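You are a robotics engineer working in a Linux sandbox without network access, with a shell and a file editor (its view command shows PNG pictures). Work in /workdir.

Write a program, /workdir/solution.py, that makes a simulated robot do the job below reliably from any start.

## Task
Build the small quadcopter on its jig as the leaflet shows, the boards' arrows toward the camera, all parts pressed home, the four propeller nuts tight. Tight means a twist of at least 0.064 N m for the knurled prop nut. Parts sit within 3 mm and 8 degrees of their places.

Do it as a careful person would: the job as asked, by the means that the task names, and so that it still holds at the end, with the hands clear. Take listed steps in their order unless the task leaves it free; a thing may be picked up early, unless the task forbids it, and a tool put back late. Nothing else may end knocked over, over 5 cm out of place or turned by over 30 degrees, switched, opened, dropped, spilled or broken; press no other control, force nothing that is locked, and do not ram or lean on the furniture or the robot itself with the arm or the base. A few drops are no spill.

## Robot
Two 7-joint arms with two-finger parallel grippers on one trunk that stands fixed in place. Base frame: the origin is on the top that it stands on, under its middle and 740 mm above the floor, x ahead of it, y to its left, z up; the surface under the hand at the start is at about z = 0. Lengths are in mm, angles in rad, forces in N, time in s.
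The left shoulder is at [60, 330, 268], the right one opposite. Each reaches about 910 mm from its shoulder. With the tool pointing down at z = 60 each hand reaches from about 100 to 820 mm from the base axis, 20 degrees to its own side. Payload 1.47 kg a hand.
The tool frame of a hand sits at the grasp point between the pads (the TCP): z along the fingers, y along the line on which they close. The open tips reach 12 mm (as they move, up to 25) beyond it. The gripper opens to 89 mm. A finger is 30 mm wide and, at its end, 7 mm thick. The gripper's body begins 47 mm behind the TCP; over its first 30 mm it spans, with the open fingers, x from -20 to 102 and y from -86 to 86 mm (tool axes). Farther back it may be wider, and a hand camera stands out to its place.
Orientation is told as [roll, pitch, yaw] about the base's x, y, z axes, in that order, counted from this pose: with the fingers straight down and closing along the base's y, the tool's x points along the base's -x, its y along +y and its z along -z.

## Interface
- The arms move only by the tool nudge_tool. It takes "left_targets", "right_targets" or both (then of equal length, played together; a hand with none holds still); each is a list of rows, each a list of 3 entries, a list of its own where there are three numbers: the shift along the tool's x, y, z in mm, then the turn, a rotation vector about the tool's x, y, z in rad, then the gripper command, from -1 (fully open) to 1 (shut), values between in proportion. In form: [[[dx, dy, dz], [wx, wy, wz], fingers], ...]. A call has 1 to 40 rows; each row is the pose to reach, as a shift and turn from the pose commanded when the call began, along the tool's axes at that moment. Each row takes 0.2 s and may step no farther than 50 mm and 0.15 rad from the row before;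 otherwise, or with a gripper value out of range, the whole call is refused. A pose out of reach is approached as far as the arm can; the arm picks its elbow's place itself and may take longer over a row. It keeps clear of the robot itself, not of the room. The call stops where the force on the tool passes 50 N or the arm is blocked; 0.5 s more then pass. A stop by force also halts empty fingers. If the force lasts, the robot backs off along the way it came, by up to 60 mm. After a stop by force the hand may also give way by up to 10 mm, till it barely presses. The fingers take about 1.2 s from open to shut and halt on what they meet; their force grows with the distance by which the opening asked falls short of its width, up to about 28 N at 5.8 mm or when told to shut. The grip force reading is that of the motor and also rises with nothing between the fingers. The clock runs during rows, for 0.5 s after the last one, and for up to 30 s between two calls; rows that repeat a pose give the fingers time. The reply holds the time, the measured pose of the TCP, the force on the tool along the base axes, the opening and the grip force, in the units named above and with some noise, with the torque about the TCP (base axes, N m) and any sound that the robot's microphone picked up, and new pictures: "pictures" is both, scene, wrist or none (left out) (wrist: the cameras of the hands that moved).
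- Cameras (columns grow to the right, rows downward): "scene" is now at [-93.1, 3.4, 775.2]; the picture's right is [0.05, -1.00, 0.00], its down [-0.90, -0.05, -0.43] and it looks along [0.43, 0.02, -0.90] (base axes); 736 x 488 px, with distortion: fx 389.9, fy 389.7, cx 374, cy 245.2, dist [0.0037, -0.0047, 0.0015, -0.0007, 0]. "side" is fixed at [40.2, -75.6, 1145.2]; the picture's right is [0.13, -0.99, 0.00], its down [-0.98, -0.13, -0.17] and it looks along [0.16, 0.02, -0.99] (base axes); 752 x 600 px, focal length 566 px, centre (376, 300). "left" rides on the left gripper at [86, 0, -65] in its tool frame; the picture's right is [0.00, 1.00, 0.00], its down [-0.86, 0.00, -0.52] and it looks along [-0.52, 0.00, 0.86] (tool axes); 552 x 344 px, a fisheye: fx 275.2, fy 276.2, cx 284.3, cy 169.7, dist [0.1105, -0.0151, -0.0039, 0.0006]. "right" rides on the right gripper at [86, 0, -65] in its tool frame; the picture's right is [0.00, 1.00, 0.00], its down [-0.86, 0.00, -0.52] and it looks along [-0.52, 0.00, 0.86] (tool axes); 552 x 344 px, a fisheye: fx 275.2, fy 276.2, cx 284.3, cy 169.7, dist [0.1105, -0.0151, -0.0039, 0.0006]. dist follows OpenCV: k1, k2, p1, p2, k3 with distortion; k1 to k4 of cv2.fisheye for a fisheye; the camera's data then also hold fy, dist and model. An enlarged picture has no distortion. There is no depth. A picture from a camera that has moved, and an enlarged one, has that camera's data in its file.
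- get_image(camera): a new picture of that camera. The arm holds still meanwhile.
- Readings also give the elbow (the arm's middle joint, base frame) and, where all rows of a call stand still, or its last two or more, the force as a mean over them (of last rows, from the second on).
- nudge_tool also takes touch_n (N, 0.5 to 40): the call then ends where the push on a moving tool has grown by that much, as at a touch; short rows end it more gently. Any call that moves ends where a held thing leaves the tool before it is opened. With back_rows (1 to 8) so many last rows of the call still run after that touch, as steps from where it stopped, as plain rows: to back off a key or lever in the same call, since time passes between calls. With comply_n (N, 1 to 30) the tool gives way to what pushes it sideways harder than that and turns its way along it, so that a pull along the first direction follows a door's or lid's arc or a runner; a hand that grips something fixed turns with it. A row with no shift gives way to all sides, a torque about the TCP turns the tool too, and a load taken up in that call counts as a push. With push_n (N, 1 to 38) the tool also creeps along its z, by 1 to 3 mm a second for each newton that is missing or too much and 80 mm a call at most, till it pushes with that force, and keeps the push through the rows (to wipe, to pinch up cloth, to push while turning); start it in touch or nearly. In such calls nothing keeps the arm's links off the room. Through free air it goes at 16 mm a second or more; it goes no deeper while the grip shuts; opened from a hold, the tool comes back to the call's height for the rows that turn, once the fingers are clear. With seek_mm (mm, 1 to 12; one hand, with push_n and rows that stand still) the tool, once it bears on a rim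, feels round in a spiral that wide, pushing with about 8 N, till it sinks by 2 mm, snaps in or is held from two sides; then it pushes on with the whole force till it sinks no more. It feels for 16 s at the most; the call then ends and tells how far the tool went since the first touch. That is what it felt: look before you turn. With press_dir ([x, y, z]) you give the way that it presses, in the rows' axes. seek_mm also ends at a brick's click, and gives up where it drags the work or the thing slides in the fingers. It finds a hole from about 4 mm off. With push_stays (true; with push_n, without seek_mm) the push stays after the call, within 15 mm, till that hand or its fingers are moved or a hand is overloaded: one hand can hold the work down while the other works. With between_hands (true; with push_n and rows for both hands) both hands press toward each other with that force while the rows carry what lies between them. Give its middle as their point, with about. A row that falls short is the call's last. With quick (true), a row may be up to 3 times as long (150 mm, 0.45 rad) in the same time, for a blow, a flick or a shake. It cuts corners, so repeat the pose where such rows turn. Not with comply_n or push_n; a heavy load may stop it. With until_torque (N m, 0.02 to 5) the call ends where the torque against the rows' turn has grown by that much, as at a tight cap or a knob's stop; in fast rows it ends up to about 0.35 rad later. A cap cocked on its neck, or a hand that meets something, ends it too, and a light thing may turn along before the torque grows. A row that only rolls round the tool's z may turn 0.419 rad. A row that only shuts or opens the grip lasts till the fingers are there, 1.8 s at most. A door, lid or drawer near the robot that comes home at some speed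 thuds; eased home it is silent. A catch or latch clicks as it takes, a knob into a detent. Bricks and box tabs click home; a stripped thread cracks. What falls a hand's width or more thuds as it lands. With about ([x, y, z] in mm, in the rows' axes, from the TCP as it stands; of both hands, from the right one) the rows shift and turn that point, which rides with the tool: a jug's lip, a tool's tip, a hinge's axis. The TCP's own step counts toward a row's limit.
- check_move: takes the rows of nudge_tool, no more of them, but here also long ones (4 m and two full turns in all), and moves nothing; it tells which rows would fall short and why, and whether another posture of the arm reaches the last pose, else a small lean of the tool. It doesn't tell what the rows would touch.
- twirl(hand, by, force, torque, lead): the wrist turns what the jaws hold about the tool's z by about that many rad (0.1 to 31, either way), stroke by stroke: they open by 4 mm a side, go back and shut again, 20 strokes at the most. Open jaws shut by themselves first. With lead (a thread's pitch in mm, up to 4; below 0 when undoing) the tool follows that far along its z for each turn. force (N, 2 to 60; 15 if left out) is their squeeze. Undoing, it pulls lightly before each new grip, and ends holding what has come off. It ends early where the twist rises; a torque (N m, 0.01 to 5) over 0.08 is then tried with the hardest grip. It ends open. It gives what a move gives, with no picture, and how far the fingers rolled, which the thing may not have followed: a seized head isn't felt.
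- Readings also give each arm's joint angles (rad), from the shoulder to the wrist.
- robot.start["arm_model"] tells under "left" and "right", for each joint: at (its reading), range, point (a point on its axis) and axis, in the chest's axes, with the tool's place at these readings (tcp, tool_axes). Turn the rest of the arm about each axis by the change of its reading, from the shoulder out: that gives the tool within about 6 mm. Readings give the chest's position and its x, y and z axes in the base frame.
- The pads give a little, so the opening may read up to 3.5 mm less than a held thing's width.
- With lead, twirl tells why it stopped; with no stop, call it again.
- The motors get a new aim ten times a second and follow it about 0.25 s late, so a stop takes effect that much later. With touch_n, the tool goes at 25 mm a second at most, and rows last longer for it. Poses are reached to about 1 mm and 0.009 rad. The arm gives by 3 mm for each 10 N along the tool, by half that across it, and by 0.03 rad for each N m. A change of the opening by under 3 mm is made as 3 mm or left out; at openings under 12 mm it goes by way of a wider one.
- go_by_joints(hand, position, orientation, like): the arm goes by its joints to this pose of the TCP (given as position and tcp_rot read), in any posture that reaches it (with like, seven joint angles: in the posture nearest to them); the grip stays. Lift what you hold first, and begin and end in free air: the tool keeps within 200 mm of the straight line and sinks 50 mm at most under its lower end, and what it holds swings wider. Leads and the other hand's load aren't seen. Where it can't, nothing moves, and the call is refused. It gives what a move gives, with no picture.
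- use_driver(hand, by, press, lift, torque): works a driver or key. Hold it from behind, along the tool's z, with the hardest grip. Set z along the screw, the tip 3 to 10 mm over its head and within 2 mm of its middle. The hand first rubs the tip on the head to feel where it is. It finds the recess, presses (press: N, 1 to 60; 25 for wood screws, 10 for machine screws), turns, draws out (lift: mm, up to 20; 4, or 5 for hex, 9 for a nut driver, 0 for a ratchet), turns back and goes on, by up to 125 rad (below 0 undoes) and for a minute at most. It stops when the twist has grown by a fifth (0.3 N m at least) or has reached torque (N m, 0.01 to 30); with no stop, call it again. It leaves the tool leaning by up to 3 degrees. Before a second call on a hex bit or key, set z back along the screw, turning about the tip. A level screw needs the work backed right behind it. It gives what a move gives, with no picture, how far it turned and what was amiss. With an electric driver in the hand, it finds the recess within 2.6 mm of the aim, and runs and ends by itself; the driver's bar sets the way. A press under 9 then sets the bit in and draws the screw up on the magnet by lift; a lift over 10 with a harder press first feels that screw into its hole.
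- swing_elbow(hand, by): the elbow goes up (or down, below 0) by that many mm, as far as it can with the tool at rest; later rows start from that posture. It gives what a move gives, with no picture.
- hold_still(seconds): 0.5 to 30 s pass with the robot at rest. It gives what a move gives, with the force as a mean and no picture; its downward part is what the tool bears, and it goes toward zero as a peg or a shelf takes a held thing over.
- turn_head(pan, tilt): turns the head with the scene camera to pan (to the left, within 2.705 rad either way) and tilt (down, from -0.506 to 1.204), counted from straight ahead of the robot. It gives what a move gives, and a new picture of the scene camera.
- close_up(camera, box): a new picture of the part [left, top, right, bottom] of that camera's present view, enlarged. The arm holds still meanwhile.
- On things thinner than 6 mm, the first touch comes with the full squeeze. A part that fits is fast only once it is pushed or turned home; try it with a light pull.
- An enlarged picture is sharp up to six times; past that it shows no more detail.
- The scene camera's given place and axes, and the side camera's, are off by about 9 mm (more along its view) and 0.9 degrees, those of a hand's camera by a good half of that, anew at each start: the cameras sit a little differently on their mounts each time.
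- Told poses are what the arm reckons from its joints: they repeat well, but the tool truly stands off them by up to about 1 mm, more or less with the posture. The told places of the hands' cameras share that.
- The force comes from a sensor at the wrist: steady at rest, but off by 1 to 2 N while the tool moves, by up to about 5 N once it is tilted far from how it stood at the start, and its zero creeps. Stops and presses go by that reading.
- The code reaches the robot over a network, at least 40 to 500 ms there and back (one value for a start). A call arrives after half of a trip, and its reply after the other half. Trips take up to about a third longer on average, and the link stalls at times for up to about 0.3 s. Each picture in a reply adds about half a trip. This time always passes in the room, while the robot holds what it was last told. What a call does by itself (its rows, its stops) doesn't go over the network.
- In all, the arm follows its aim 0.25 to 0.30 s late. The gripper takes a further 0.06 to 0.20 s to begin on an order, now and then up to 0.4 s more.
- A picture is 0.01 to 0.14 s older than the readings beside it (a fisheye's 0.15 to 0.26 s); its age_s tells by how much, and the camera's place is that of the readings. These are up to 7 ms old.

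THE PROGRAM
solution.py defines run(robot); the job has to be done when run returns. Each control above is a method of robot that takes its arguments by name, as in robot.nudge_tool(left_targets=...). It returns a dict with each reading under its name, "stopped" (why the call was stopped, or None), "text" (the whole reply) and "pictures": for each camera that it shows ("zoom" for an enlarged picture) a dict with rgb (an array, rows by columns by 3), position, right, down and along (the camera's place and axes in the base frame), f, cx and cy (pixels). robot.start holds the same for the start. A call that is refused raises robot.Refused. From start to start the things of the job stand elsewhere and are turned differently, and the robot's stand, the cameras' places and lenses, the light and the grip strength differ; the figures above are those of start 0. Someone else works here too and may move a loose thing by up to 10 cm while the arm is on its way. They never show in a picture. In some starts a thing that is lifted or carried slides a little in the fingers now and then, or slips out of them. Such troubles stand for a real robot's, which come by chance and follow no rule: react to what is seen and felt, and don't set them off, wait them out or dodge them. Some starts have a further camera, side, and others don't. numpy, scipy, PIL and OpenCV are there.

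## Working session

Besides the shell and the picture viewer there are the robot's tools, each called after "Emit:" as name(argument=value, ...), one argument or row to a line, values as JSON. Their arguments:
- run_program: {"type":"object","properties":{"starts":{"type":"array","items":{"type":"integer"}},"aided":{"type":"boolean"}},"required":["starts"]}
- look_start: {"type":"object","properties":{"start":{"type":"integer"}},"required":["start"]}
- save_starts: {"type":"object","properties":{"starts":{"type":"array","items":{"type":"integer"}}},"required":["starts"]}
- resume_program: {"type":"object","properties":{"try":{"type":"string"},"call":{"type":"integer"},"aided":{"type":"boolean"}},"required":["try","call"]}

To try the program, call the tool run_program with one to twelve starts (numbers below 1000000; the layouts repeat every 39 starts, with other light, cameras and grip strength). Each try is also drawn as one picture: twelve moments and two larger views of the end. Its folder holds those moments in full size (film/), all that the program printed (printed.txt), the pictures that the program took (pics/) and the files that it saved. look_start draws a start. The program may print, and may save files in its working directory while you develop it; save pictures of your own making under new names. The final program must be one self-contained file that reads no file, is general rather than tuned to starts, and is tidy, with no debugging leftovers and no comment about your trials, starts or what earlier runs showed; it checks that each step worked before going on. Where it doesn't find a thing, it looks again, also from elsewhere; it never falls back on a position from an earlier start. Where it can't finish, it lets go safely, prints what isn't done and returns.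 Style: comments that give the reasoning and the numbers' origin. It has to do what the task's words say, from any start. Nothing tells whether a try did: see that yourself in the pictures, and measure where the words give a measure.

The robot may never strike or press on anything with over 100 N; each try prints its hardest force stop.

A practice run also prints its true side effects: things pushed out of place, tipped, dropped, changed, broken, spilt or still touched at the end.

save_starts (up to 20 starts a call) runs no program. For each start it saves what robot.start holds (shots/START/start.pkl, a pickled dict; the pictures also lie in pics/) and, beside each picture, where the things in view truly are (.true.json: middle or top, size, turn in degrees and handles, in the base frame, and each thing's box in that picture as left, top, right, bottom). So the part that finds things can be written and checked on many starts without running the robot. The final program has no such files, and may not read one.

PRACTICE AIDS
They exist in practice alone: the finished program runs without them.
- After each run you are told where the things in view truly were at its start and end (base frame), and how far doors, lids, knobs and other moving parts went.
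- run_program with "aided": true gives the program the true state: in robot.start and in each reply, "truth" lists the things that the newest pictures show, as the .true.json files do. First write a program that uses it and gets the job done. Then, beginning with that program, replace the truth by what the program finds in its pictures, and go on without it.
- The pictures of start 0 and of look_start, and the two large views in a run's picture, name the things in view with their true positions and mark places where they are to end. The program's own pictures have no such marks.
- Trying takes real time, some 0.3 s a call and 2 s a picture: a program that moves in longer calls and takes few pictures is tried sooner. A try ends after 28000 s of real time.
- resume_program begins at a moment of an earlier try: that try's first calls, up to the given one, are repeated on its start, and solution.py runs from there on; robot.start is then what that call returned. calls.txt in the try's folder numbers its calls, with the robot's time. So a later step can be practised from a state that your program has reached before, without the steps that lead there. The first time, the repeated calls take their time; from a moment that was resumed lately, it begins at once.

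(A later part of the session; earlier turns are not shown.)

```bash
cd /workdir && cat src/10_geometry.py src/20_shapes.py src/30_vision.py
```

```text
import functools
import itertools

import cv2
import numpy as np
from scipy import ndimage, spatial
from scipy.optimize import least_squares
from scipy.spatial.transform import Rotation

# ---------------------------------------------------------------------------------------------
# Poses: 4x4 matrices, lengths in mm.
# ---------------------------------------------------------------------------------------------

FINGERS_DOWN = np.diag([-1.0, 1.0, -1.0, 1.0])      # the tool's axes at roll = pitch = yaw = 0


def shift(x=0.0, y=0.0, z=0.0):
    pose = np.eye(4)
    pose[:3, 3] = x, y, z
    return pose


def turn(x=0.0, y=0.0, z=0.0):
    """The pose turned by this rotation vector."""
    pose = np.eye(4)
    pose[:3, :3] = cv2.Rodrigues(np.array([x, y, z], float))[0]
    return pose


def inverse(pose):
    back = np.eye(4)
    back[:3, :3] = pose[:3, :3].T
    back[:3, 3] = -pose[:3, :3].T @ pose[:3, 3]
    return back


def carry(pose, points):
    return np.asarray(points, float) @ pose[:3, :3].T + pose[:3, 3]


def as_pose(step):
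    """Six numbers (shift, rotation vector) as a pose."""
    return shift(*step[:3]) @ turn(*step[3:])


def as_step(pose):
    return np.r_[pose[:3, 3], Rotation.from_matrix(pose[:3, :3]).as_rotvec()]


def heading(pose):
    return np.arctan2(pose[1, 0], pose[0, 0])


def lean(pose):
    """Angle between the pose's z axis and the vertical."""
    return np.arccos(np.clip(pose[2, 2], -1.0, 1.0))


def wrap(angle, period=2 * np.pi):
    return (angle + period / 2) % period - period / 2


def unit(vectors):
    return vectors / np.maximum(np.linalg.norm(vectors, axis=-1, keepdims=True), 1e-9)


# ---------------------------------------------------------------------------------------------
# Shapes: every thing is a few boxes and cylinders. They give the edges to look for in a picture,
# tell which edges are hidden, and serve for the clearance checks.
# ---------------------------------------------------------------------------------------------

CORNERS = (1, 1), (1, -1), (-1, -1), (-1, 1)


class Solid:
    """A box or cylinder, maybe with a bore, along the z of its own pose.

    edges names those that show in pictures: t(op), b(ottom), s(ides), h (the bore's upper rim).
    """

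    def __init__(self, is_round, pose, half, bore, edges):
        self.is_round, self.pose, self.edges = is_round, pose, edges
        self.half = np.array(half, float)
        self.bore = None if bore is None else np.array(bore, float)
        self.back = inverse(pose)

    def moved(self, pose):
        return Solid(self.is_round, pose @ self.pose, self.half, self.bore, self.edges)

    def corners(self, margin=0.0):
        """The corners of its hull; a cylinder counts as a twelve-sided prism."""
        angle = np.arange(12) * np.pi / 6
        base = np.c_[np.cos(angle), np.sin(angle)] if self.is_round else np.array(CORNERS)
        return carry(self.pose, np.vstack([np.insert(base, 2, z, 1) for z in (-1, 1)])
                     * (self.half + margin))

    def _rim(self, half, z, pitch):
        if self.is_round:
            count = max(8, int(2 * np.pi * half[0] / pitch))
            angle = np.arange(count) * 2 * np.pi / count
            c, s = np.cos(angle), np.sin(angle)
            return [(np.c_[half[0] * c, half[0] * s, np.full(count, z)], np.c_[-s, c, 0 * c])]
        corners = [(half[0] * a, half[1] * b, z) for a, b in ((1, 1), (-1, 1), (-1, -1), (1, -1))]
        return [self._line(corners[i - 1], corners[i], pitch) for i in range(4)]

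    @staticmethod
    def _line(start, end, pitch):
        along = np.subtract(end, start)
        count = max(1, int(np.linalg.norm(along) / pitch - 0.37))
        share = (np.arange(count)[:, None] + 1.0) / (count + 1)
        return start + share * along, np.tile(unit(along), (count, 1))

    def outline(self, eye, pitch):
        """Points on the edges, and the edges' directions, as seen from eye."""
        x, y, z = self.half
        curves = []
        if "t" in self.edges:
            curves += self._rim(self.half, z, pitch)
        if "b" in self.edges:
            curves += self._rim(self.half, -z, pitch)
        if "h" in self.edges:
            curves += self._rim(self.bore, z, pitch)
        if "s" in self.edges:
            feet = [(x, y), (-x, y), (-x, -y), (x, -y)]
            if self.is_round:
                ex, ey, _ = carry(self.back, eye)
                spread = np.arccos(min(1.0, x / max(np.hypot(ex, ey), 1e-6)))
                feet = [(x * np.cos(a), x * np.sin(a))
                        for a in np.arctan2(ey, ex) + np.array([spread, -spread])]
            curves += [self._line((a, b, -z), (a, b, z), pitch) for a, b in feet]
        return [(carry(self.pose, p), t @ self.pose[:3, :3].T) for p, t in curves]

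    def _crossing(self, half, start, ray):
        """Where rays enter and leave the endless prism of this cross-section."""
        if self.is_round:
            a = (ray[:, :2] ** 2).sum(1) + 1e-12
            b = (ray[:, :2] * start[:, :2]).sum(1)
            root = b * b - a * ((start[:, :2] ** 2).sum(1) - half[0] ** 2)
            gap = np.sqrt(np.abs(root)) * np.sign(root)
            return (-b - gap) / a, (-b + gap) / a
        ends = (np.array([-1, 1])[:, None, None] * half[:2] - start[:, :2]) / ray[:, :2]
        return ends.min(0).max(1), ends.max(0).min(1)

    def hides(self, points, eye):
        """Which points the solid hides from eye; it is shrunk a little to spare its own edges."""
        start = carry(self.back, points)
        ray = carry(self.back, eye) - start + 1e-9
        near, far = self._crossing(self.half - 0.05, start, ray)
        ends = (np.array([[-1], [1]]) * (self.half[2] - 0.05) - start[:, 2]) / ray[:, 2]
        near = np.maximum(np.maximum(near, ends.min(0)), 0.0)
        far = np.minimum(np.minimum(far, ends.max(0)), 1.0)
        hit = near < far
        if self.bore is not None:
            enter, leave = self._crossing(self.bore + 0.05, start, ray)
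            hit &= (enter > near) | (leave < far)
        return hit

    def distance(self, points):
        """How far points lie outside the solid (below 0: inside)."""
        p = np.abs(carry(self.back, points))
        if self.is_round:
            radial = np.hypot(p[:, 0], p[:, 1])
            out = np.c_[radial - self.half[0], p[:, 2] - self.half[2]]
            if self.bore is not None:
                out[:, 0] = np.maximum(out[:, 0], self.bore[0] - radial)
        else:
            out = p - self.half
        return np.linalg.norm(np.maximum(out, 0), axis=1) + np.minimum(out.max(1), 0)


def box(length, width, low, high, at=(0, 0), wall=None, edges="tbs"):
    half = np.array([length / 2, width / 2, (high - low) / 2])
    bore = None if wall is None else half - wall
    return Solid(False, shift(*at, (low + high) / 2), half, bore, edges)


def cylinder(diameter, low, high, at=(0, 0), bore=None, edges="tbs"):
    half = diameter / 2, diameter / 2, (high - low) / 2
    return Solid(True, shift(*at, (low + high) / 2), half, bore and [bore / 2] * 3, edges)


def rod(start, end, diameter):
    """A cylinder between two points, reaching a radius beyond each."""
    along = np.subtract(end, start, dtype=float)
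    tip = unit(np.cross([0, 0, 1], along + 1e-6)) * np.arccos(unit(along)[2])
    solid = cylinder(diameter, -diameter / 2, np.linalg.norm(along) + diameter / 2)
    return solid.moved(shift(*start) @ turn(*tip))


def placed(shape, pose):
    return [solid.moved(pose) for solid in shape]


def cloud_of(shape, pitch=2.0):
    """Points all over a shape's surface, about pitch apart."""
    points = []
    for solid in shape:
        spans = [np.linspace(-half, half, int(2 * half / pitch) + 2) for half in solid.half]
        inside = np.stack(np.meshgrid(*spans), -1).reshape(-1, 3)
        if solid.is_round:
            radius = np.hypot(inside[:, :1], inside[:, 1:2]) + 1e-9
            inside[:, :2] *= np.clip(radius, 0 if solid.bore is None else solid.bore[0],
                                     solid.half[0]) / radius
        elif solid.bore is not None:
            inside = inside[(np.abs(inside[:, :2]) >= solid.bore[:2]).any(1)]
        inside = carry(solid.pose, inside)
        inside = inside[solid.distance(inside) > -0.1]
        points.append(inside[np.unique(np.rint(inside * 1.5 / pitch), axis=0, return_index=True)[1]])
    return np.vstack(points)


def visible_edges(shape, eye, pitch, screens=()):
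    """Edge points and directions of a shape that eye sees; screens are other solids in the way."""
    curves = [curve for solid in shape for curve in solid.outline(eye, pitch)]
    points, tangents = (np.vstack(column) for column in zip(*curves))
    seen = np.ones(len(points), bool)
    for solid in list(shape) + list(screens):
        seen &= ~solid.hides(points, eye)
    return points, tangents, seen


# ---------------------------------------------------------------------------------------------
# Measuring: a shape is laid over the edges of enlarged pictures.
# ---------------------------------------------------------------------------------------------

# The logarithms of red / green and blue / green of the table's wood under white light.
WOOD_RATIOS = np.array([0.21, -0.31])
# Middle and half width of a hue in degrees, and its least saturation. Glare pales the boards.
HUES = {"red": (0, 14, 0.42), "orange": (22, 14, 0.68), "yellow": (48, 13, 0.62), "green": (120, 38, 0.1),
        "teal": (173, 24, 0.25), "blue": (218, 25, 0.12), "purple": (278, 32, 0.1)}


def wood_colour(rgb, guess=WOOD_RATIOS, spread=0.12):
    """The softened picture, its colour ratios, and the commonest of them near the guess."""
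    soft = cv2.GaussianBlur(np.asarray(rgb, np.float32), (0, 0), 1.0) + 4
    ratios = np.log(soft[..., ::2] / soft[..., 1:2])
    counts, *bins = np.histogram2d(*(ratios[::2, ::2] - guess).reshape(-1, 2).T,
                                   bins=31, range=[(-0.2, 0.2)] * 2)
    casts = np.stack(np.meshgrid(*[(b[1:] + b[:-1]) / 2 for b in bins], indexing="ij"), -1)
    counts = (ndimage.gaussian_filter(counts, 1.5) + 1) * np.exp(-(casts ** 2).sum(2) / 2 / spread ** 2)
    return soft, ratios, guess + casts.reshape(-1, 2)[counts.argmax()]


class View:
    """An enlarged (so undistorted) picture.

    correction moves the told camera to where it is, screens are solids that block the sight,
    and wood is the table's colour as this camera usually shows it.
    """

    def __init__(self, picture, correction=np.eye(4), screens=(), wood=WOOD_RATIOS):
        told = shift(*picture["position"])
        axes = np.column_stack([picture["right"], picture["down"], picture["along"]])
        told[:3, :3] = Rotation.from_matrix(axes).as_matrix()
        self.pose = correction @ told
        self.eye = self.pose[:3, 3]
        self.f = picture["f"]
        self.centre = np.array([picture["cx"], picture["cy"]]) - 0.5
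        self.rgb = np.asarray(picture["rgb"], np.float32)
        self.size = np.array(self.rgb.shape[1::-1])
        self.smooth = cv2.GaussianBlur(self.rgb, (0, 0), 0.8)
        self.screens, self.wood = list(screens), wood
        self._fields, self._tints = {}, None

    def project(self, points):
        p = (np.asarray(points, float) - self.eye) @ self.pose[:3, :3]
        return self.centre + self.f * p[..., :2] / np.maximum(p[..., 2:], 1.0)

    def on_level(self, pixels, z):
        """The points at height z that show at these pixels."""
        flat = (np.asarray(pixels, float) - self.centre) / self.f
        rays = np.concatenate([flat, np.ones(flat.shape[:-1] + (1,))], -1) @ self.pose[:3, :3].T
        return self.eye + rays * (z - self.eye[2]) / rays[..., 2:]

    def scale(self, point):
        """Pixels for a millimetre at that point."""
        return self.f / np.linalg.norm(point - self.eye)

    def shows(self, pixels, margin=0):
        return np.all((pixels >= margin) & (pixels <= self.size - 1 - margin), axis=-1)

    def lookup(self, mask, points):
        """A mask's values at these points; False outside the picture."""
        pixels = self.project(points)
        u, v = np.moveaxis(np.clip(np.rint(pixels), 0, self.size - 1).astype(int), -1, 0)
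        return mask[v, u] & self.shows(pixels)

    def covered(self, solids, margin=0.0):
        """The mask of what these solids cover, each taken as convex and widened by margin mm."""
        mask = np.zeros(self.size[::-1], np.uint8)
        for solid in solids:
            corners = solid.corners(margin)
            if np.all((corners - self.eye) @ self.pose[:3, 2] > 5):
                hull = cv2.convexHull(np.clip(self.project(corners), -9000, 9000).astype(np.int32))
                cv2.fillConvexPoly(mask, hull, 1)
        return mask > 0

    def sample(self, pixels):
        where = np.asarray(pixels, np.float32)
        grid = where.reshape(-1, where.shape[-2] if where.ndim > 2 else 1, 2)
        colours = cv2.remap(self.smooth, grid, None, cv2.INTER_LINEAR,
                            borderMode=cv2.BORDER_REPLICATE)
        return colours.reshape(where.shape[:-1] + (3,))

    def edge_field(self, shrink):
        """The edges' directions as doubled angles (complex, length up to 1) in a shrunk picture.

        Contrast counts relative to brightness, so that an edge in shadow weighs as much.
        """
        if shrink not in self._fields:
            soft = np.log(cv2.GaussianBlur(self.rgb, (0, 0), 0.4 + 0.45 * shrink) + 20)
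            soft = soft[::shrink, ::shrink]
            gx, gy = (cv2.Sobel(soft, cv2.CV_32F, a, 1 - a, scale=1 / 8) for a in (1, 0))
            weight = 1 / ((gx * gx + gy * gy).sum(2) + 0.05 ** 2)
            self._fields[shrink] = ((gx + 1j * gy) ** 2).sum(2) * weight
        return self._fields[shrink]

    def tint(self, name):
        """The mask of a colour. The table's wood serves as the reference for light and cast."""
        if self._tints is None:
            soft, ratios, table = wood_colour(self.rgb, self.wood, 0.06)
            wood = (np.linalg.norm(ratios - table, axis=2) < 0.13).astype(np.float32)
            small = cv2.resize(np.dstack([wood * soft[..., 1], wood]), None, fx=0.125, fy=0.125,
                               interpolation=cv2.INTER_AREA)
            small = cv2.GaussianBlur(small, (0, 0), 4) + 0.02 * small.mean((0, 1)) + 1e-6
            light = cv2.resize(small[..., 0] / small[..., 1], tuple(self.size))
            balance = np.exp(np.insert(WOOD_RATIOS - table, 1, 0)).astype(np.float32)
            hue, strength, value = cv2.split(cv2.cvtColor(soft * balance, cv2.COLOR_RGB2HSV))
            self._tints = {key: (np.abs(wrap(hue - middle, 360)) < span) & (strength > least)
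                           for key, (middle, span, least) in HUES.items()}
            self._tints.update(pale=(strength < 0.22) & (value > 0.95 * light), wood=wood > 0,
                               black=value < 0.8 * light,
                               dark=((strength < 0.22) | self._tints["blue"]) & (value < 1.05 * light))
        return self._tints[name]

    def edges_of(self, shape, pose, pitch):
        """The shape's visible edge points (its own frame), their pixels and normals."""
        back = inverse(pose)
        points, tangents, seen = visible_edges(shape, carry(back, self.eye), pitch,
                                               placed(self.screens, back))
        pixels = self.project(carry(pose, points))
        run = self.project(carry(pose, points + 0.05 * tangents)) - pixels
        # An edge that points at the camera has no direction in the picture.
        seen &= np.linalg.norm(run, axis=1) > 0.015 * self.scale(pose[:3, 3])
        seen &= self.shows(pixels, 4)
        return points[seen], pixels[seen], unit(run[seen])[:, ::-1] * [1, -1]

    def nearest_edges(self, pixels, normals, reach):
        """For each pixel, how far along its normal the likeliest edge lies (nan: none)."""
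        offsets = np.arange(-int(reach) - 2, int(reach) + 3)
        line = pixels[:, None] + offsets[:, None] * normals[:, None]
        aside = normals[:, None, ::-1] * [1, -1]
        profile = sum(self.sample(line + k * aside) for k in (-2, -1, 0, 1, 2)) / 5
        slope = np.linalg.norm(profile[:, 2:] - profile[:, :-2], axis=2) / 2
        before, here, after = slope[:, :-2], slope[:, 1:-1], slope[:, 2:]
        contrast = here / (profile[:, 2:-2].mean(2) + 20)
        peak = (here > before) & (here >= after) & (contrast > 0.02)
        where = offsets[2:-2] + 0.5 * (after - before) / np.maximum(2 * here - before - after, 1e-6)
        merit = peak * contrast / (contrast + 0.05) * np.exp(-2 * (np.clip(where / reach, -3, 3)) ** 2)
        rows, best = np.arange(len(pixels)), merit.argmax(1)
        return np.where(merit[rows, best] > 0, where[rows, best], np.nan)


def search(view, shape, poses, reach, grain=0.5):
    """Slides each pose over its level by up to reach mm; gives (score, pose), the best first."""
    scale = view.scale(poses[0][:3, 3])
    shrink = max(1, int(round(scale * grain)))
    span = int(reach * scale / shrink) + 1
    field = np.pad(view.edge_field(shrink), span + 1)
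    found = []
    for pose in poses:
        _, pixels, normals = view.edges_of(shape, pose, 4 * grain)
        if len(pixels) < 10:
            continue
        total = np.zeros((2 * span + 1,) * 2, np.complex64)
        wanted = ((normals[:, 0] - 1j * normals[:, 1]) ** 2).astype(np.complex64)
        for (u, v), direction in zip(np.rint(pixels / shrink).astype(int) + 1, wanted):
            total += field[v:v + 2 * span + 1, u:u + 2 * span + 1] * direction
        v, u = np.unravel_index(total.real.argmax(), total.shape)
        middle = carry(pose, np.mean([solid.pose[:3, 3] for solid in shape], 0))
        moved = view.on_level(view.project(middle) + shrink * (np.array([u, v]) - span), middle[2])
        found.append((total.real[v, u] / len(pixels), shift(*(moved - middle)) @ pose))
    return sorted(found, key=lambda entry: -entry[0])


class Fit:
    """A measured pose. share: how much of the outline lies on edges; info: inverse covariance."""

    def __init__(self, pose, share, info):
        self.pose, self.share, self.info = pose, share, info


def refine(views, shape, pose, slack, axes=None, start=None, reaches=(1.6, 1.0, 0.6, 0.4, 0.4), pitch=1.0):
    """Fits the pose to the edges of the views.

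    slack: how far it may lie from the given pose, as three shifts and three turns along axes
    (by default the base's axes at the shape's origin). start: a better first guess.
    reaches: how far, in mm, edges are looked for in each round.
    """
    axes = shift(*pose[:3, 3]) if axes is None else axes
    local, slack = inverse(axes) @ pose, np.asarray(slack, float)
    step = np.zeros(6) if start is None else as_step(inverse(axes) @ start @ inverse(local))
    probes = np.diag([0.02] * 3 + [0.0005] * 3)
    for reach in reaches:
        info, pull, hits, total = np.zeros((6, 6)), np.zeros(6), 0, 0
        for view in views:
            pose = axes @ as_pose(step) @ local
            points, pixels, normals = view.edges_of(shape, pose, pitch)
            if not len(points):
                continue
            scale = view.scale(carry(pose, points.mean(0)))
            span = max(2.0, reach * scale)
            error = view.nearest_edges(pixels, normals, span)
            weight = np.nan_to_num(np.clip(1 - (error / span) ** 2, 0, 1) ** 2)
            hits += np.sum(np.abs(error) < max(1.0, 0.25 * scale))
            total += len(points)
            slopes = np.column_stack([
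                ((view.project(carry(axes @ as_pose(step + probe) @ local, points)) - pixels)
                 * normals).sum(1) / probe.sum() for probe in probes])
            # Neighbouring points share their errors, so each counts as no better than 0.3 mm.
            weight /= max(1.0, 0.3 * scale) ** 2
            info += slopes.T @ (slopes * weight[:, None])
            pull += slopes.T @ (np.nan_to_num(error) * weight)
        share = hits / max(total, 20)
        step = step + np.linalg.solve(info + np.diag(slack ** -2.0), pull - step / slack ** 2)
    return Fit(axes @ as_pose(step) @ local, share, info)
```

```bash
cd /workdir && cat src/40_models.py src/45_finding.py
```

```text
# ---------------------------------------------------------------------------------------------
# The kit, as measured in enlarged pictures. The frame's origin is the middle of its top face,
# x toward the camera's pocket. A part's origin is the middle of its underside, as it is mounted.
# ---------------------------------------------------------------------------------------------

MOTORS = [(60.0 * a, 66.0 * b) for a, b in CORNERS]
STACK_PINS = [(15.25 * a, 15.25 * b) for a, b in CORNERS]
STANDOFFS = (40.0, 0.0), (-40.0, 0.0)
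FRAME_HEIGHT = 21.4                 # of the frame's top face above the table
PEG_HEIGHT = 15.4                   # of the propellers on their rack


def frame_shape():
    shape = [box(23.7, 23.7, 0, 7, (66, 0), 1.08, "tbsh"),              # camera pocket
             box(16.7, 22.7, 0, 7, (-60, 0), 1.08, "tbsh"),             # receiver pocket
             cylinder(13.5, 0, 13.2, (-88, 0), 8, "bs"),                # antenna socket
             cylinder(12.66, 12.2, 14, (-88, 0), 9.45, "th")]
    for at in MOTORS:
        shape += [cylinder(31, -3, 0, at, edges="t"), cylinder(23, 3, 14.3, at, edges="ts"),
                  cylinder(20, 13.3, 16, at, edges="t"), cylinder(5, 16, 32.5, at, edges="s"),
                  cylinder(3, 32, 34, at, edges="t")]
    for at in STACK_PINS:
        shape += [cylinder(6, 0, 2.4, at, edges="t"), cylinder(3, 2.4, 31.5, at, edges="s"),
                  cylinder(1.6, 31, 33, at, edges="t")]
    for at in STANDOFFS:
        shape += [cylinder(7.5, 0, 36.2, at), cylinder(5, 36.2, 42.5, at, edges="s"),
                  cylinder(3, 42, 44, at, edges="t")]
    return shape


def jig_shape():
    """The frame's plates and the jig under them. They only serve as obstacles."""
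    shape = [box(156, 168, -FRAME_HEIGHT, -13), box(24, 212, -FRAME_HEIGHT, -13),
             box(180, 29, -4, 0, (-9, 0)), box(42, 42, -4, 0)]
    shape += [box(178, 15, -4, 0).moved(turn(z=np.arctan2(y, x))) for x, y in MOTORS[:2]]
    return shape + [cylinder(31, -13, 0, at) for at in MOTORS]


def board_shape():
    shape = [box(38, 38, 3.9, 5.4, edges="t")]
    return shape + [cylinder(7.5, 0, 9, at, 3.7, "th") for at in STACK_PINS]


def guard_shape():
    """The wall flares toward its upper rim."""
    shape = [cylinder(86, 0, 26, bore=82.3, edges="b"), cylinder(88.3, 26, 30, bore=86, edges="th"),
             cylinder(82.5, 0, 0.1, bore=82.3, edges="h"), cylinder(28.6, 0, 12, bore=24.1, edges="tbh")]
    spoke = box(27, 3.75, 0, 3, (27.7, 0), edges="t")
    return shape + [spoke.moved(turn(z=i * np.pi / 2)) for i in range(4)]


def ring_of(radius, z, count=12):
    angle = (np.arange(count) + 0.5) * 2 * np.pi / count
    return np.c_[radius * np.cos(angle), radius * np.sin(angle), np.full(count, z)]


def grid_of(xs, ys, zs):
    return np.array(list(itertools.product(xs, ys, zs)), float)


class Kind:
    """A kind of part.

    tint: its colour, which shows at the points spots when it lies in one of the poses rests.
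    period: the turn about the vertical after which it then looks the same; 0 if it is round.
    width, tips: the fingers close on that width along its y, their tips at that height.
    ways: into how many equal turns about its z that grip may be repeated.
    """

    def __init__(self, name, count, shape, tint, spots, period, width, tips, ways, rests=(np.eye(4),)):
        self.name, self.count, self.shape, self.tint, self.spots = name, count, shape, tint, spots
        self.period, self.width, self.tips, self.ways, self.rests = period, width, tips, ways, rests
        self.cloud = cloud_of(shape)
        self.middle = (self.cloud.min(0) + self.cloud.max(0)) / 2
        self.radius = np.hypot(*((self.cloud - self.middle) @ rests[0][:2, :3].T).T).max()


def board(name, tint):
    """The colour shows best along the edges, between the grommets."""
    spots = np.vstack([grid_of((-17.5, 17.5), (-9, -5, 5, 9), [5.4]),
                       grid_of((-9, -5, 5, 9), (-17.5, 17.5), [5.4])])
    return Kind(name, 1, board_shape(), tint, spots, np.pi / 2, 38, 1.2, 4)


def propeller(tint):
    """The twisted blades have no fixed outline, so only the hub's edges are looked for."""
    shape = [cylinder(13.7, 0, 8.5, bore=5.6, edges="bs"), cylinder(12.7, 8.5, 9, bore=5.6, edges="th"),
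             box(31, 12, 1, 8, (22.5, 0), edges=""), box(31, 12, 1, 8, (-22.5, 0), edges="")]
    spots = np.vstack([grid_of((-33, -27, -21, -15, 15, 21, 27, 33), [0], [4.5]), ring_of(4.7, 9, 4)])
    return Kind(tint + " propeller", 2, shape, tint, spots, np.pi, 13.7, 1.0, 2, [shift(z=PEG_HEIGHT), np.eye(4)])


FRAME, JIG = frame_shape(), jig_shape()
ON_ITS_SIDE = turn(y=np.pi / 2)

SPEED_BOARD = board("speed control board", "green")
FLIGHT_BOARD = board("flight control board", "blue")
VIDEO_BOARD = board("video board", "purple")
BOARDS = SPEED_BOARD, FLIGHT_BOARD, VIDEO_BOARD
ORANGE_PROPELLER, TEAL_PROPELLER = propeller("orange"), propeller("teal")
PROPELLERS = ORANGE_PROPELLER, TEAL_PROPELLER
CAMERA = Kind("camera", 1,
              [box(19, 19, 0, 20.6)] + placed([cylinder(12, 9.5, 17.5), cylinder(10, 17, 18.5, edges="t")],
                                              shift(z=13.5) @ ON_ITS_SIDE),
              "red", grid_of((-6, 0, 6), (-6, 0, 6), [20.6]), 2 * np.pi, 19, 9.0, 2)
RECEIVER = Kind("receiver", 1, [box(12, 18, 0, 18)], "pale", grid_of([-6], (-6, 0, 6), (3, 9, 15)),
                np.pi / 2, 18, 8.5, 2, [shift(z=6) @ ON_ITS_SIDE])
ANTENNA = Kind("antenna", 1,
               [cylinder(6.5, 0.5, 14.6, edges="bs"), cylinder(12, 15.2, 26.8), cylinder(4, 26.8, 51, edges="s"),
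                cylinder(16.6, 53.1, 63.3), cylinder(10.6, 50.5, 66, edges="t")],
               "green", grid_of([-7], (-4, 0, 4), (55, 58, 61)), 2 * np.pi, 16.6, 50.0, 24,
               [shift(z=z) @ turn(y=np.radians(angle)) for z, angle in ((4.6, 86), (3.4, 75), (13, 94), (13, 86))])
GUARD = Kind("guard", 4, guard_shape(), "dark", np.vstack([ring_of(43.5, 30), ring_of(13.2, 12, 8)]),
             np.pi / 2, 28.6, 4.0, 24)
NUT = Kind("nut", 4, [cylinder(16.3, 0, 14, bore=5.6, edges="tbsh")], "pale", ring_of(5.5, 14, 8),
           0, 16.3, 3.0, 24)
DECK = Kind("deck", 1,
            [box(98.2, 36, 0, 3.5), box(66, 36, 3.5, 14, wall=1.55, edges="tbsh")]
            + [cylinder(8, 0, 3.5, at, 5.9, "h") for at in STANDOFFS],
            "yellow", np.vstack([grid_of((-27, -9, 9, 27), (-17, 17), [13.5]), grid_of((-32, 32), (-8, 8), [13.5])]),
            np.pi, 36, 1.5, 2)
BATTERY = Kind("battery", 1, [box(60, 30, 0, 23), box(50, 29.9, 0, 23, edges="t")], "pale",
               grid_of((-20, -10, 0, 10, 20), (-10, 10), [23]), np.pi, 30, 12.0, 2)
KINDS = (*BOARDS, *PROPELLERS, CAMERA, RECEIVER, ANTENNA, GUARD, NUT, DECK, BATTERY)

LEAFLET = placed([box(414, 295, -3, 0, (0, 147.5), edges="t")], turn(z=np.pi / 2) @ turn(x=np.pi / 3))


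class Seat:
    """Where a part belongs on the frame.

    guide: the height of the pins, shaft or pocket that lead it there.
    ways: into how many equal turns about its z it fits there alike.
    """

    def __init__(self, kind, at, height, guide, ways, angle=0.0):
        self.kind, self.entry = kind, guide - height
        self.poses = [shift(*at, height) @ turn(z=angle + i * 2 * np.pi / ways) for i in range(ways)]
        self.name = f"{kind.name} at x {at[0]:.0f}, y {at[1]:.0f} of the frame"


# The leaflet's steps in their order. It shows the guards' spokes along the diagonals, the blades
# across the frame, and teal propellers front left and rear right.
SEATS = ([Seat(kind, (0, 0), 2.4 + 9 * i, 33, 1) for i, kind in enumerate(BOARDS)]
         + [Seat(RECEIVER, (-60, 0), 0, 7, 2), Seat(CAMERA, (66, 0), 0, 7, 1),
            Seat(ANTENNA, (-88, 0), 0, 14, 24)]
         + [Seat(GUARD, at, 0, 16, 4, np.pi / 4) for at in MOTORS]
         + [Seat(TEAL_PROPELLER if x * y > 0 else ORANGE_PROPELLER, (x, y), 16, 34, 2, np.pi / 2)
            for x, y in MOTORS]
         + [Seat(NUT, at, 25, 34, 24) for at in MOTORS]
         + [Seat(DECK, (0, 0), 36.2, 44, 2), Seat(BATTERY, (0, 0), 39.7, 50.2, 2)])


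class Part:
    """One part, at a pose; merit tells how well it matched there."""

    def __init__(self, kind, pose, merit=1.0):
        self.kind, self.pose, self.merit = kind, pose, merit

    def centre(self):
        return carry(self.pose, self.kind.middle)

    def shape(self):
        return placed(self.kind.shape, self.pose)

    def cloud(self):
        return carry(self.pose, self.kind.cloud)


# ---------------------------------------------------------------------------------------------
# Finding things: colour tells where to look, the edges tell whether it is there.
# ---------------------------------------------------------------------------------------------

def blobs(view, tint, size, level, most=14):
    """Where patches of a colour, about size mm across, lie at that height; the clearest first."""
    sigma = size / 3 * view.scale(view.on_level(view.size / 2, level))
    shrink = max(1, int(sigma / 2))
    mask = cv2.blur(view.tint(tint).astype(np.float32), (shrink, shrink))[::shrink, ::shrink]
    inner, outer = (cv2.GaussianBlur(mask, (0, 0), k * sigma / shrink) for k in (1, 2))
    standing_out = inner - outer
    peaks = np.argwhere((standing_out == ndimage.maximum_filter(standing_out, 7)) & (standing_out > 0.03))
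    peaks = peaks[np.argsort(-standing_out[tuple(peaks.T)])][:most]
    return view.on_level(shrink * peaks[:, ::-1], level)


def colour_share(view, kind, pose):
    """On how many of its spots a part at this pose shows its colour."""
    pixels = view.project(carry(pose, kind.spots))
    u, v = np.rint(pixels[view.shows(pixels)]).astype(int).T
    return view.tint(kind.tint)[v, u].sum() / len(pixels)


def headings(kind, step):
    """Turns that move a part's rim by step mm, over one period."""
    count = max(1, int(kind.period * kind.radius / step))
    return np.arange(count) * kind.period / count


def match(view, kind, poses, reach, grain):
    """The best of these poses, slid by up to reach mm, with its merit from edges and colour."""
    found = [(score * (0.25 + 0.75 * min(1.0, 1.3 * colour_share(view, kind, pose))), pose)
             for score, pose in search(view, kind.shape, poses, reach, grain)]
    return max(found, key=lambda entry: entry[0], default=(0.0, poses[0]))


def swivelled(kind, pose, angles):
    """The pose turned about the vertical through the part's middle."""
    middle = shift(*carry(pose, kind.middle))
    return [middle @ turn(z=angle) @ inverse(middle) @ pose for angle in angles]


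def locate(view, kind, poses, reach):
    """(merit, pose) of a part that lies within reach of one of these poses, in two rounds."""
    pose = match(view, kind, poses, reach, 0.6)[1]
    angles = np.arange(-4, 5) * 0.5 / kind.radius if kind.period else [0]
    return match(view, kind, swivelled(kind, pose, angles), 2.0, 0.3)


def sightings(view, kind, wanted):
    """Parts of a kind that a view may show, at the places that wanted lets pass."""
    grain = max(0.7, 1.0 / view.scale(view.on_level(view.size / 2, 0)))
    found = []
    for rest in kind.rests:
        spots = carry(rest, kind.spots)
        middle, size = spots.mean(0), np.sort(np.ptp(spots[:, :2], axis=0)).mean() + 6
        for place in filter(wanted, blobs(view, kind.tint, size, middle[2])):
            poses = [shift(*place) @ turn(z=angle) @ shift(*-middle) @ rest for angle in headings(kind, 4.0)]
            merit, pose = match(view, kind, poses, 3 + 0.3 * size, grain)
            # The first rest is the usual one; another has to fit clearly better.
            found.append(Part(kind, pose, merit if rest is kind.rests[0] else 0.9 * merit))
    return found


def find_frame(views):
    """(merit, pose) of the frame. Two of its red motor caps, side by side, propose a pose."""
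    best = 0.0, None
    for view in views:
        caps = blobs(view, "red", 22, FRAME_HEIGHT + 16)
        for first, second in itertools.permutations(caps, 2):
            for i in range(4):
                a, b = np.array(MOTORS[i - 1]), np.array(MOTORS[i])
                if abs(np.linalg.norm(second - first) - np.linalg.norm(b - a)) > 6:
                    continue
                angle = np.arctan2(*(second - first)[1::-1]) - np.arctan2(*(b - a)[::-1])
                pose = shift(*(first + second) / 2) @ turn(z=angle) @ shift(*-(a + b) / 2, -16)
                pixels = view.project(carry(pose, np.c_[MOTORS, np.full(4, 16)]))
                u, v = np.rint(pixels[view.shows(pixels)]).astype(int).T
                if view.tint("red")[v, u].sum() >= 3:
                    best = max([best] + search(view, FRAME, [pose], 5, 1.0), key=lambda entry: entry[0])
    return best



def find_leaflet(view, frame):
    """The leaflet's pose. It stands about 200 mm behind the frame and faces it."""
    poses = [frame @ shift(-200, 0, -FRAME_HEIGHT) @ turn(z=angle) for angle in np.radians(np.arange(-20, 21))]
    found = search(view, LEAFLET, poses, 100, 2.0 * max(1.0, 0.5 / view.scale(poses[0][:3, 3])))
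    return found[0][1] if found and found[0][0] > 0.3 else poses[20]


def arrow_turn(view, pose):
    """(clearness, turn) that brings a board's x along its white arrow.

    The arrow spans from (8, +-6) to (17, 0). Each row and column of the pattern sums to
    nothing, so only slanted edges score, and chips and glare do not.
    """
    spots = grid_of(np.arange(8.5, 17.1, 0.5), np.arange(-6, 6.1, 0.5), [5.8])
    pattern = 1.0 * (np.abs(spots[:, 1]) < (17 - spots[:, 0]) * 6 / 9).reshape(18, -1)
    pattern -= pattern.mean(0)
    pattern -= pattern.mean(1)[:, None]
    colours = np.array([view.sample(view.project(carry(pose @ turn(z=i * np.pi / 2), spots))) for i in range(4)])
    light = np.log(colours.min(2) + 10)
    light = np.maximum(light, np.median(light))                # dark chips count as plain board
    scores = light @ pattern.ravel() / np.sum(pattern ** 2)
    return scores.max() - max(0.0, np.sort(scores)[-2]), turn(z=scores.argmax() * np.pi / 2)


def led_turn(view, pose):
    """(clearness, pose) of a lying receiver, turned so that its z leaves the face with the LED."""
    middle = shift(*RECEIVER.middle)
    best = 0.0, pose
    for i in range(4):
        turned = pose @ middle @ turn(x=i * np.pi / 2) @ inverse(middle)
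        if unit(view.eye - turned[:3, 3]) @ turned[:3, 2] > 0.2:
            colours = view.sample(view.project(carry(turned, grid_of(range(-4, 5), range(-7, 8), [18.3]))))
            green = np.log((colours[:, 1] + 5) / (colours[:, ::2].mean(1) + 5))
            best = max(best, (np.sort(green)[-5] - np.median(green), turned), key=lambda entry: entry[0])
    return best


def along_blades(view, kind, pose):
    """A propeller's pose, turned to where its colour lies round the hub."""
    angles = np.radians(np.arange(-30, 31))
    radii = np.r_[-34:-11, 12:35]
    points = np.stack([np.outer(np.cos(angles), radii), np.outer(np.sin(angles), radii),
                       np.full((len(angles), len(radii)), 4.5)], -1)
    weight = view.lookup(view.tint(kind.tint), carry(pose, points)).sum(1)
    return pose @ turn(z=weight @ angles / max(1, weight.sum()))


def overlap(first, second):
    """Whether two sightings claim the same spot. The antenna alone may lie on another part."""
    if np.linalg.norm(first.centre() - second.centre()) > first.kind.radius + second.kind.radius:
        return False
    if (first.kind is ANTENNA) != (second.kind is ANTENNA):
        return False
    for one, other in ((first, second), (second, first)):
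        footprint = cv2.convexHull(other.cloud()[:, :2].astype(np.float32))
        if cv2.pointPolygonTest(footprint, tuple(one.centre()[:2]), True) > -4:
            return True
    return False


def measure(part, views):
    """Refines a loose part's pose from close views. Tells whether it is known well enough now."""
    kind, view = part.kind, views[-1]
    if kind is ANTENNA:
        # It may lie with an end on something; two views tell its height and slope.
        head = kind.spots.mean(0)
        level = shift(*carry(part.pose, head)) @ turn(z=np.arctan2(part.pose[1, 2], part.pose[0, 2]))
        fits = []
        for rest in kind.rests:
            start = level @ shift(*-carry(rest, head)[:2], -level[2, 3]) @ rest
            pose = locate(view, kind, swivelled(kind, start, np.arange(-3, 4) * 0.07), 10)[1]
            fits.append(refine(views, kind.shape, pose, (0.5, 3, 3, 0.05, 0.08, 0.001) * np.array([6, 1, 1, 1, 1, 1]),
                               pose @ shift(z=33), reaches=(3, 2, 1.5, 1, 0.6, 0.4)))
        fit = max(fits, key=lambda fit: fit.share)
        part.pose = fit.pose
        return len(views) > 1 and fit.share > 0.5
    pose = locate(view, kind, swivelled(kind, part.pose, np.arange(-2, 3) * 2.5 / kind.radius), 4)[1]
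    fit = refine([view], kind.shape, pose, (2, 2, 0.3, 0.003, 0.003, 0.05 if kind.period else 0.001))
    part.pose = fit.pose
    if fit.share < 0.55:
        return False
    if kind in PROPELLERS:
        part.pose = along_blades(view, kind, along_blades(view, kind, part.pose))
    if kind in BOARDS:
        clearness, quarter = arrow_turn(view, part.pose)
        part.pose = part.pose @ quarter
        return clearness > 0.15
    if kind is RECEIVER:
        clearness, part.pose = led_turn(view, part.pose)
        return clearness > 0.1
    return True


def hand_eye(shots, shape, frame):
    """The hand camera's error and the frame's pose that agree best with (tool pose, picture) shots."""
    def mount(error):
        return HAND_CAMERA @ as_pose(error) @ inverse(HAND_CAMERA)

    def mismatch(unknowns):
        pose = as_pose([*unknowns[6:9], 0, 0, unknowns[9]])
        # The camera is told to within about 4 mm and 0.01 rad; the table is the base's level.
        terms = [unknowns[:6] / [4, 4, 4, 0.01, 0.01, 0.01], [(unknowns[8] - FRAME_HEIGHT) / 0.2]]
        for tool, in_camera, weights in sights:
            seen = tool @ mount(unknowns[:6]) @ in_camera
            terms.append(weights @ np.r_[(seen - pose)[:3, 3], as_step(seen @ inverse(pose))[3:]])
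        return np.concatenate(terms)

    unknowns = np.r_[np.zeros(6), frame[:2, 3], FRAME_HEIGHT, heading(frame)]
    for reach, turns, lifts in ((35, range(-4, 5, 2), (-6, -2, 2, 6)), (4, (-1, 0, 1), (-2, 0, 2)), *[(0, (), ())] * 2):
        frame, sights = as_pose([*unknowns[6:9], 0, 0, unknowns[9]]), []
        for tool, picture in shots:
            camera = tool @ mount(unknowns[:6])
            view, start = View(picture, camera @ inverse(tool)), frame
            if reach:
                poses = [shift(z=z) @ frame @ turn(z=np.radians(angle)) for angle in turns for z in lifts]
                start = search(view, shape, poses, reach, 1.0 if reach > 10 else 0.5)[0][1]
            fit = refine([view], shape, start, (4, 4, 4, 0.02, 0.02, 0.03), reaches=(2, 1.5, 1, 0.7, 0.5, 0.5))
            if fit.share > 0.35:
                # The arm's own pose is good to about 0.4 mm and 0.002 rad.
                spread = np.linalg.inv(fit.info + 1e-6 * np.eye(6)) + np.diag([0.4] * 3 + [0.002] * 3) ** 2
                sights.append((tool, inverse(camera) @ fit.pose, np.linalg.inv(np.linalg.cholesky(spread))))
        unknowns = least_squares(mismatch, unknowns, loss="soft_l1", f_scale=2.0).x
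    if len(sights) < 3:
        raise Trouble("the frame cannot be measured")
    return mount(unknowns[:6]), as_pose([*unknowns[6:9], 0, 0, unknowns[9]])
```

```bash
cd /workdir && cat src/50_arm.py src/55_room.py
```

```text
# ---------------------------------------------------------------------------------------------
# The arms.
# ---------------------------------------------------------------------------------------------

FULL_OPENING = 89.0
FINGER_HALF_WIDTH = 16.0
HAND_CAMERA = shift(86, 0, -65)                     # its place in the tool frame
HAND_CAMERA_AXIS = np.array([-0.517, 0.0, 0.856])


class Trouble(Exception):
    """A step did not go as planned and has to be tried anew."""


def tip_reach(opening):
    """How far the tips reach beyond the TCP; measured by touching the table."""
    return np.interp(opening, [0, 16, 28, 40, 55, 70, 89], [24.3, 25.2, 25.1, 24.2, 22.4, 18.7, 12.2])


def finger_shape(opening, closed=None):
    """The fingers with their links, and the room they pass in closing; measured in pictures."""
    closed = opening if closed is None else closed
    tip, shape = tip_reach(closed), []
    for side in (1, -1):
        for width, thickness, back, front in ((32, 7, 41, 0), (20, 13.7, 48, 10.5)):
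            inner, outer = closed / 2, opening / 2 + thickness
            shape.append(box(width, outer - inner, tip - back, tip - front, (0, side * (inner + outer) / 2)))
        shape.append(rod((0, side * (opening / 2 + 10), tip - 51), (0, side * (opening / 2 + 43), tip - 70), 14))
    return shape


@functools.lru_cache(None)
def hand_model(opening, closed):
    """The hand up to the wrist, as solids and as points."""
    fingers = finger_shape(opening, closed)
    body = [box(55, 104, -100, -47, (3.5, 0)), box(76, 104, -155, -100), box(26, 60, -121, -82, (-46, 0)),
            box(76, 34, -100, -64, (69, 0)), cylinder(96, -290, -155)]
    return fingers + body, np.vstack([cloud_of(fingers, 5), cloud_of(body, 16)])


class Kinematics:
    """The arm model that the robot tells, used to choose postures."""

    def __init__(self, model, chest):
        self.at, self.limits = np.array(model["at"]), np.array(model["range"])
        self.points = np.array(model["point"]) + chest
        self.axes = unit(np.array(model["axis"]))
        self.tool = shift(*(np.array(model["tcp"]) + chest))
        self.tool[:3, :3] = Rotation.from_matrix(np.array(model["tool_axes"]).T).as_matrix()
        self.base = self.points[0] * [1, 1, 0]

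    def forward(self, q):
        """The tool's pose, and a point on each joint's axis with that axis."""
        chain, points, axes = np.eye(4), [], []
        for point, axis, angle in zip(self.points, self.axes, q - self.at):
            points.append(chain[:3, :3] @ point + chain[:3, 3])
            axes.append(chain[:3, :3] @ axis)
            joint = turn(*(axis * angle))
            joint[:3, 3] = point - joint[:3, :3] @ point
            chain = chain @ joint
        return chain @ self.tool, np.array(points), np.array(axes)

    def _solve(self, pose, swivel):
        """Joint angles for a pose with the elbow up and the third joint at swivel, or None."""
        x, y, _ = pose[:3, 3] - 200 * pose[:3, 2] - self.base
        q = np.array([np.arctan2(y, x) * self.axes[0, 2] - swivel, 0.2, swivel, 2.1, 0, 1.0, 0])
        q[6] = as_step(inverse(self.forward(q)[0]) @ pose)[5] * np.sign(self.axes[6] @ self.tool[:3, 2])
        free = [0, 1, 3, 4, 5, 6]
        for _ in range(30):
            now, points, axes = self.forward(q)
            error = np.r_[(pose - now)[:3, 3] / 300, cv2.Rodrigues(pose[:3, :3] @ now[:3, :3].T)[0].ravel()]
            if np.abs(error).max() < 2e-3:
                q[[0, 4, 6]] = wrap(q[[0, 4, 6]])
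                return q
            slopes = np.vstack([np.cross(axes, now[:3, 3] - points).T / 300, axes.T])[:, free]
            step = slopes.T @ np.linalg.solve(slopes @ slopes.T + 1e-4 * np.eye(6), error)
            q[free] += step / max(1.0, np.abs(step).max() / 0.4)
        return None

    def posture(self, pose):
        """Joint angles for a pose, off the joints' ends and with a bent elbow, or None.

        Near the base the elbow folds fully; swinging it aside gains some room there.
        """
        spare = np.array([0.1, 0.1, 0.1, 0.01, 0.1, 0.1, 0.2])
        for swivel in (0.0, 0.4, -0.4, 0.8, -0.8):
            q = self._solve(pose, swivel)
            if q is None or q[3] < 0.75 or abs(q[6]) > self.limits[6, 1] - spare[6]:
                return None
            if np.all(q > self.limits[:, 0] + spare) and np.all(q < self.limits[:, 1] - spare):
                return q
        return None


class Arm:
    """One arm with its gripper and hand camera."""

    def __init__(self, robot, side):
        self.robot, self.side = robot, side
        self.kin = Kinematics(robot.start["arm_model"][side], np.array(robot.start["chest position"]))
        self.lens = robot.start["pictures"][side]
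        self.mount = np.eye(4)              # error of the told camera, in the tool frame
        self.frame = None                   # the frame's pose as this arm measures it
        self.wood = WOOD_RATIOS
        self.note(robot.start)
        self.aim = self.pose                # the commanded pose, which rows count from
        self.opening = self.width           # the commanded opening

    def note(self, reply):
        self.reply = reply
        self.pose = shift(*reply[self.side + "_position"])
        self.pose[:3, :3] = Rotation.from_euler("xyz", reply[self.side + "_tcp_rot"]).as_matrix()
        self.pose = self.pose @ FINGERS_DOWN
        self.q = np.array(reply[self.side + "_joint angles"])
        self.width = reply[self.side + "_grip_width"]
        self.force = np.array(reply[self.side + "_ft_force"])
        return reply

    def _rows(self, poses, pace):
        """Rows along straight lines through the poses, at most pace mm and 0.14 rad apart."""
        rows, last, back = [], self.aim, inverse(self.aim)
        grip = float(np.clip(1 - 2 * self.opening / FULL_OPENING, -1, 1))
        for pose in poses:
            step = as_step(inverse(last) @ pose)
            count = int(max(1, np.ceil(np.linalg.norm(step[:3]) / pace), np.ceil(np.linalg.norm(step[3:]) / 0.14)))
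            count = min(count, 40 // len(poses))
            for i in range(1, count + 1):
                row = as_step(back @ last @ as_pose(step * i / count))
                rows.append([row[:3].tolist(), row[3:].tolist(), grip])
            last = pose
        return {self.side + "_targets": rows}

    def can_glide(self, pose):
        return "fall short" not in self.robot.check_move(**self._rows([pose], 1000))["text"]

    def _arrived(self, pose):
        reached = not self.reply["stopped"] and np.linalg.norm((self.pose - pose)[:3, 3]) < 4.0
        self.aim = pose if reached else self.pose
        return reached

    def glide(self, *poses, opening=None, pace=45.0, **options):
        """Moves in straight lines. Tells whether the last pose was reached."""
        if opening is not None:
            self.opening = opening
        self.note(self.robot.nudge_tool(**self._rows(poses, pace), **options))
        return self._arrived(poses[-1])

    def set_opening(self, opening):
        self.glide(self.aim, opening=opening)
        return self.width

    def swing(self, pose, q):
        """Goes by the joints into posture q. Tells whether it got there."""
        angles = Rotation.from_matrix((pose @ FINGERS_DOWN)[:3, :3]).as_euler("xyz")
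        try:
            self.note(self.robot.go_by_joints(hand=self.side, position=pose[:3, 3].tolist(),
                                              orientation=angles.tolist(), like=q.tolist()))
        except self.robot.Refused:
            return False
        return self._arrived(pose)

    def photo(self, point, radius):
        """An enlarged picture from the hand camera of what lies within radius of a point."""
        lens = self.lens
        ray = carry(inverse(self.pose @ self.mount @ HAND_CAMERA), point)
        ray = np.array([ray[1], ray @ np.cross(HAND_CAMERA_AXIS, [0, 1, 0]), ray @ HAND_CAMERA_AXIS])
        angle = np.arctan2(np.hypot(*ray[:2]), ray[2])
        bent = angle * (1 + sum(k * angle ** (2 * i + 2) for i, k in enumerate(lens["dist"])))
        middle = np.array([lens["cx"], lens["cy"]]) + lens["f"] * bent * unit(ray[:2])
        size = np.array(lens["rgb"].shape[1::-1])
        half = np.clip(lens["f"] * np.arctan(radius / np.linalg.norm(ray)), 26, size[1] / 2 - 1)
        middle = np.clip(middle, half, size - half)
        reply = self.robot.close_up(camera=self.side, box=np.r_[middle - half, middle + half].tolist())
        return reply["pictures"]["zoom"]

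    def view(self, point, radius):
        """The same as a View, with the camera's error taken out and the fingers as screens."""
        return View(self.photo(point, radius), self.pose @ self.mount @ inverse(self.pose),
                    placed(finger_shape(self.width + 1), self.pose), self.wood)


# ---------------------------------------------------------------------------------------------
# What stands where, and how near a hand would come to it.
# ---------------------------------------------------------------------------------------------

TALLEST_LOOSE = 32          # a guard
TALLEST_NEAR = 100          # the boxes by the leaflet (80) and the finished quadcopter (88)
TALLEST_FAR = 285           # the leaflets of the neighbouring places (260)
COMPASS = ring_of(1, 0, 16)


class Room:
    def __init__(self, frame, leaflet, bases):
        self.frame = frame
        self.loose = []                     # Parts on the table
        self.mounted = []                   # Parts on the frame, in the frame's own axes
        self.rack = []                      # solids under the propellers that were seen on pegs
        self.tall = placed(LEAFLET, leaflet) + [box(60, 44, 0, 330)]
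        for base in bases:
            self.tall += [cylinder(130, 0, 200, base[:2]), cylinder(200, 200, 340, base[:2])]
        self.fixed_cloud = cloud_of(FRAME + JIG)
        self.extent = (carry(frame, self.fixed_cloud) @ COMPASS.T).max(0)
        self.overviews, self.last_sight = [], None

    def add(self, part):
        self.loose.append(part)
        self.extent = np.maximum(self.extent, COMPASS @ part.centre())
        if part.kind in PROPELLERS and part.pose[2, 3] > PEG_HEIGHT - 3:
            self.rack.append(cylinder(92, 0, 8.5, part.pose[:2, 3]))

    def assembly(self):
        """The frame with what is mounted, in its own axes."""
        return FRAME + [solid for part in self.mounted for solid in part.shape()]

    def cloud_near(self, point, without=()):
        """Points on all low things that a hand at this point could meet."""
        clouds = [carry(self.frame, cloud) for cloud in [self.fixed_cloud] + [p.cloud() for p in self.mounted]]
        clouds += [part.cloud() for part in self.loose if part not in without]
        clouds += [cloud_of([solid], 5) for solid in self.rack]
        points = np.vstack(clouds + [point + [0, 0, -1000]])
        reach = np.hypot(*(points - point)[:, :2].T)
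        return points[reach < 60 + 2.5 * np.abs(points[:, 2])]

    def sight(self, view):
        """A view with the mask of where it shows bare table or something known."""
        known = placed(self.assembly() + JIG, self.frame) + self.rack + self.tall[:1]
        known += [solid for part in self.loose for solid in part.shape()]
        bare = cv2.morphologyEx(view.tint("wood").astype(np.uint8), cv2.MORPH_CLOSE, np.ones((5, 5))) > 0
        return view, (bare | view.covered(known, 3)), view.covered(view.screens, 2)

    def seen_free(self, points):
        """Which points a camera has looked through. For low ones the newest sight decides."""
        free = np.zeros(len(points), bool)
        for view, clear, _ in self.overviews:
            free |= view.lookup(clear, points)
        if self.last_sight:
            view, clear, hidden = self.last_sight
            free &= ~view.lookup(~hidden, points) | (points[:, 2] > TALLEST_LOOSE)
            free |= view.lookup(clear & ~hidden, points)
        return free

    def outside(self, points):
        """Which points lie well beyond the place where the kit is laid out."""
        return (points @ COMPASS.T - self.extent).max(1) > 150

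    def gap_to_tall(self, points):
        return min(solid.distance(points).min() for solid in self.tall)

    def risk(self, tool, opening, closed, cloud):
        """What it costs to have the hand at this pose among the points of cloud; inf: it would hit."""
        solids, points = hand_model(opening, closed)
        points, cloud = carry(tool, points), carry(inverse(tool), cloud)
        near = np.inf
        if points[:, 2].min() < 0:
            return np.inf
        for solid in solids:
            close = cloud[np.abs(cloud[:, 2] - solid.pose[2, 3]) < np.linalg.norm(solid.half) + 10]
            near = min(near, solid.distance(close).min(initial=np.inf))
            if near < 0.6:
                return np.inf
        far = self.gap_to_tall(points)
        if far < 6:
            return np.inf
        doubtful = points[points[:, 2] < np.where(self.outside(points), TALLEST_FAR, TALLEST_NEAR - 12)]
        return 10 * np.exp(-near / 2.5) + 10 * np.exp(-far / 15) + 0.1 * np.sum(~self.seen_free(doubtful))

    def aloft(self, points):
        """Whether these points of a hand and its load are in free air."""
        beyond = points[self.outside(points) & (points[:, 2] < TALLEST_FAR)]
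        return points[:, 2].min() > TALLEST_NEAR - 8 and self.gap_to_tall(points) > 6 and self.seen_free(beyond).all()
```

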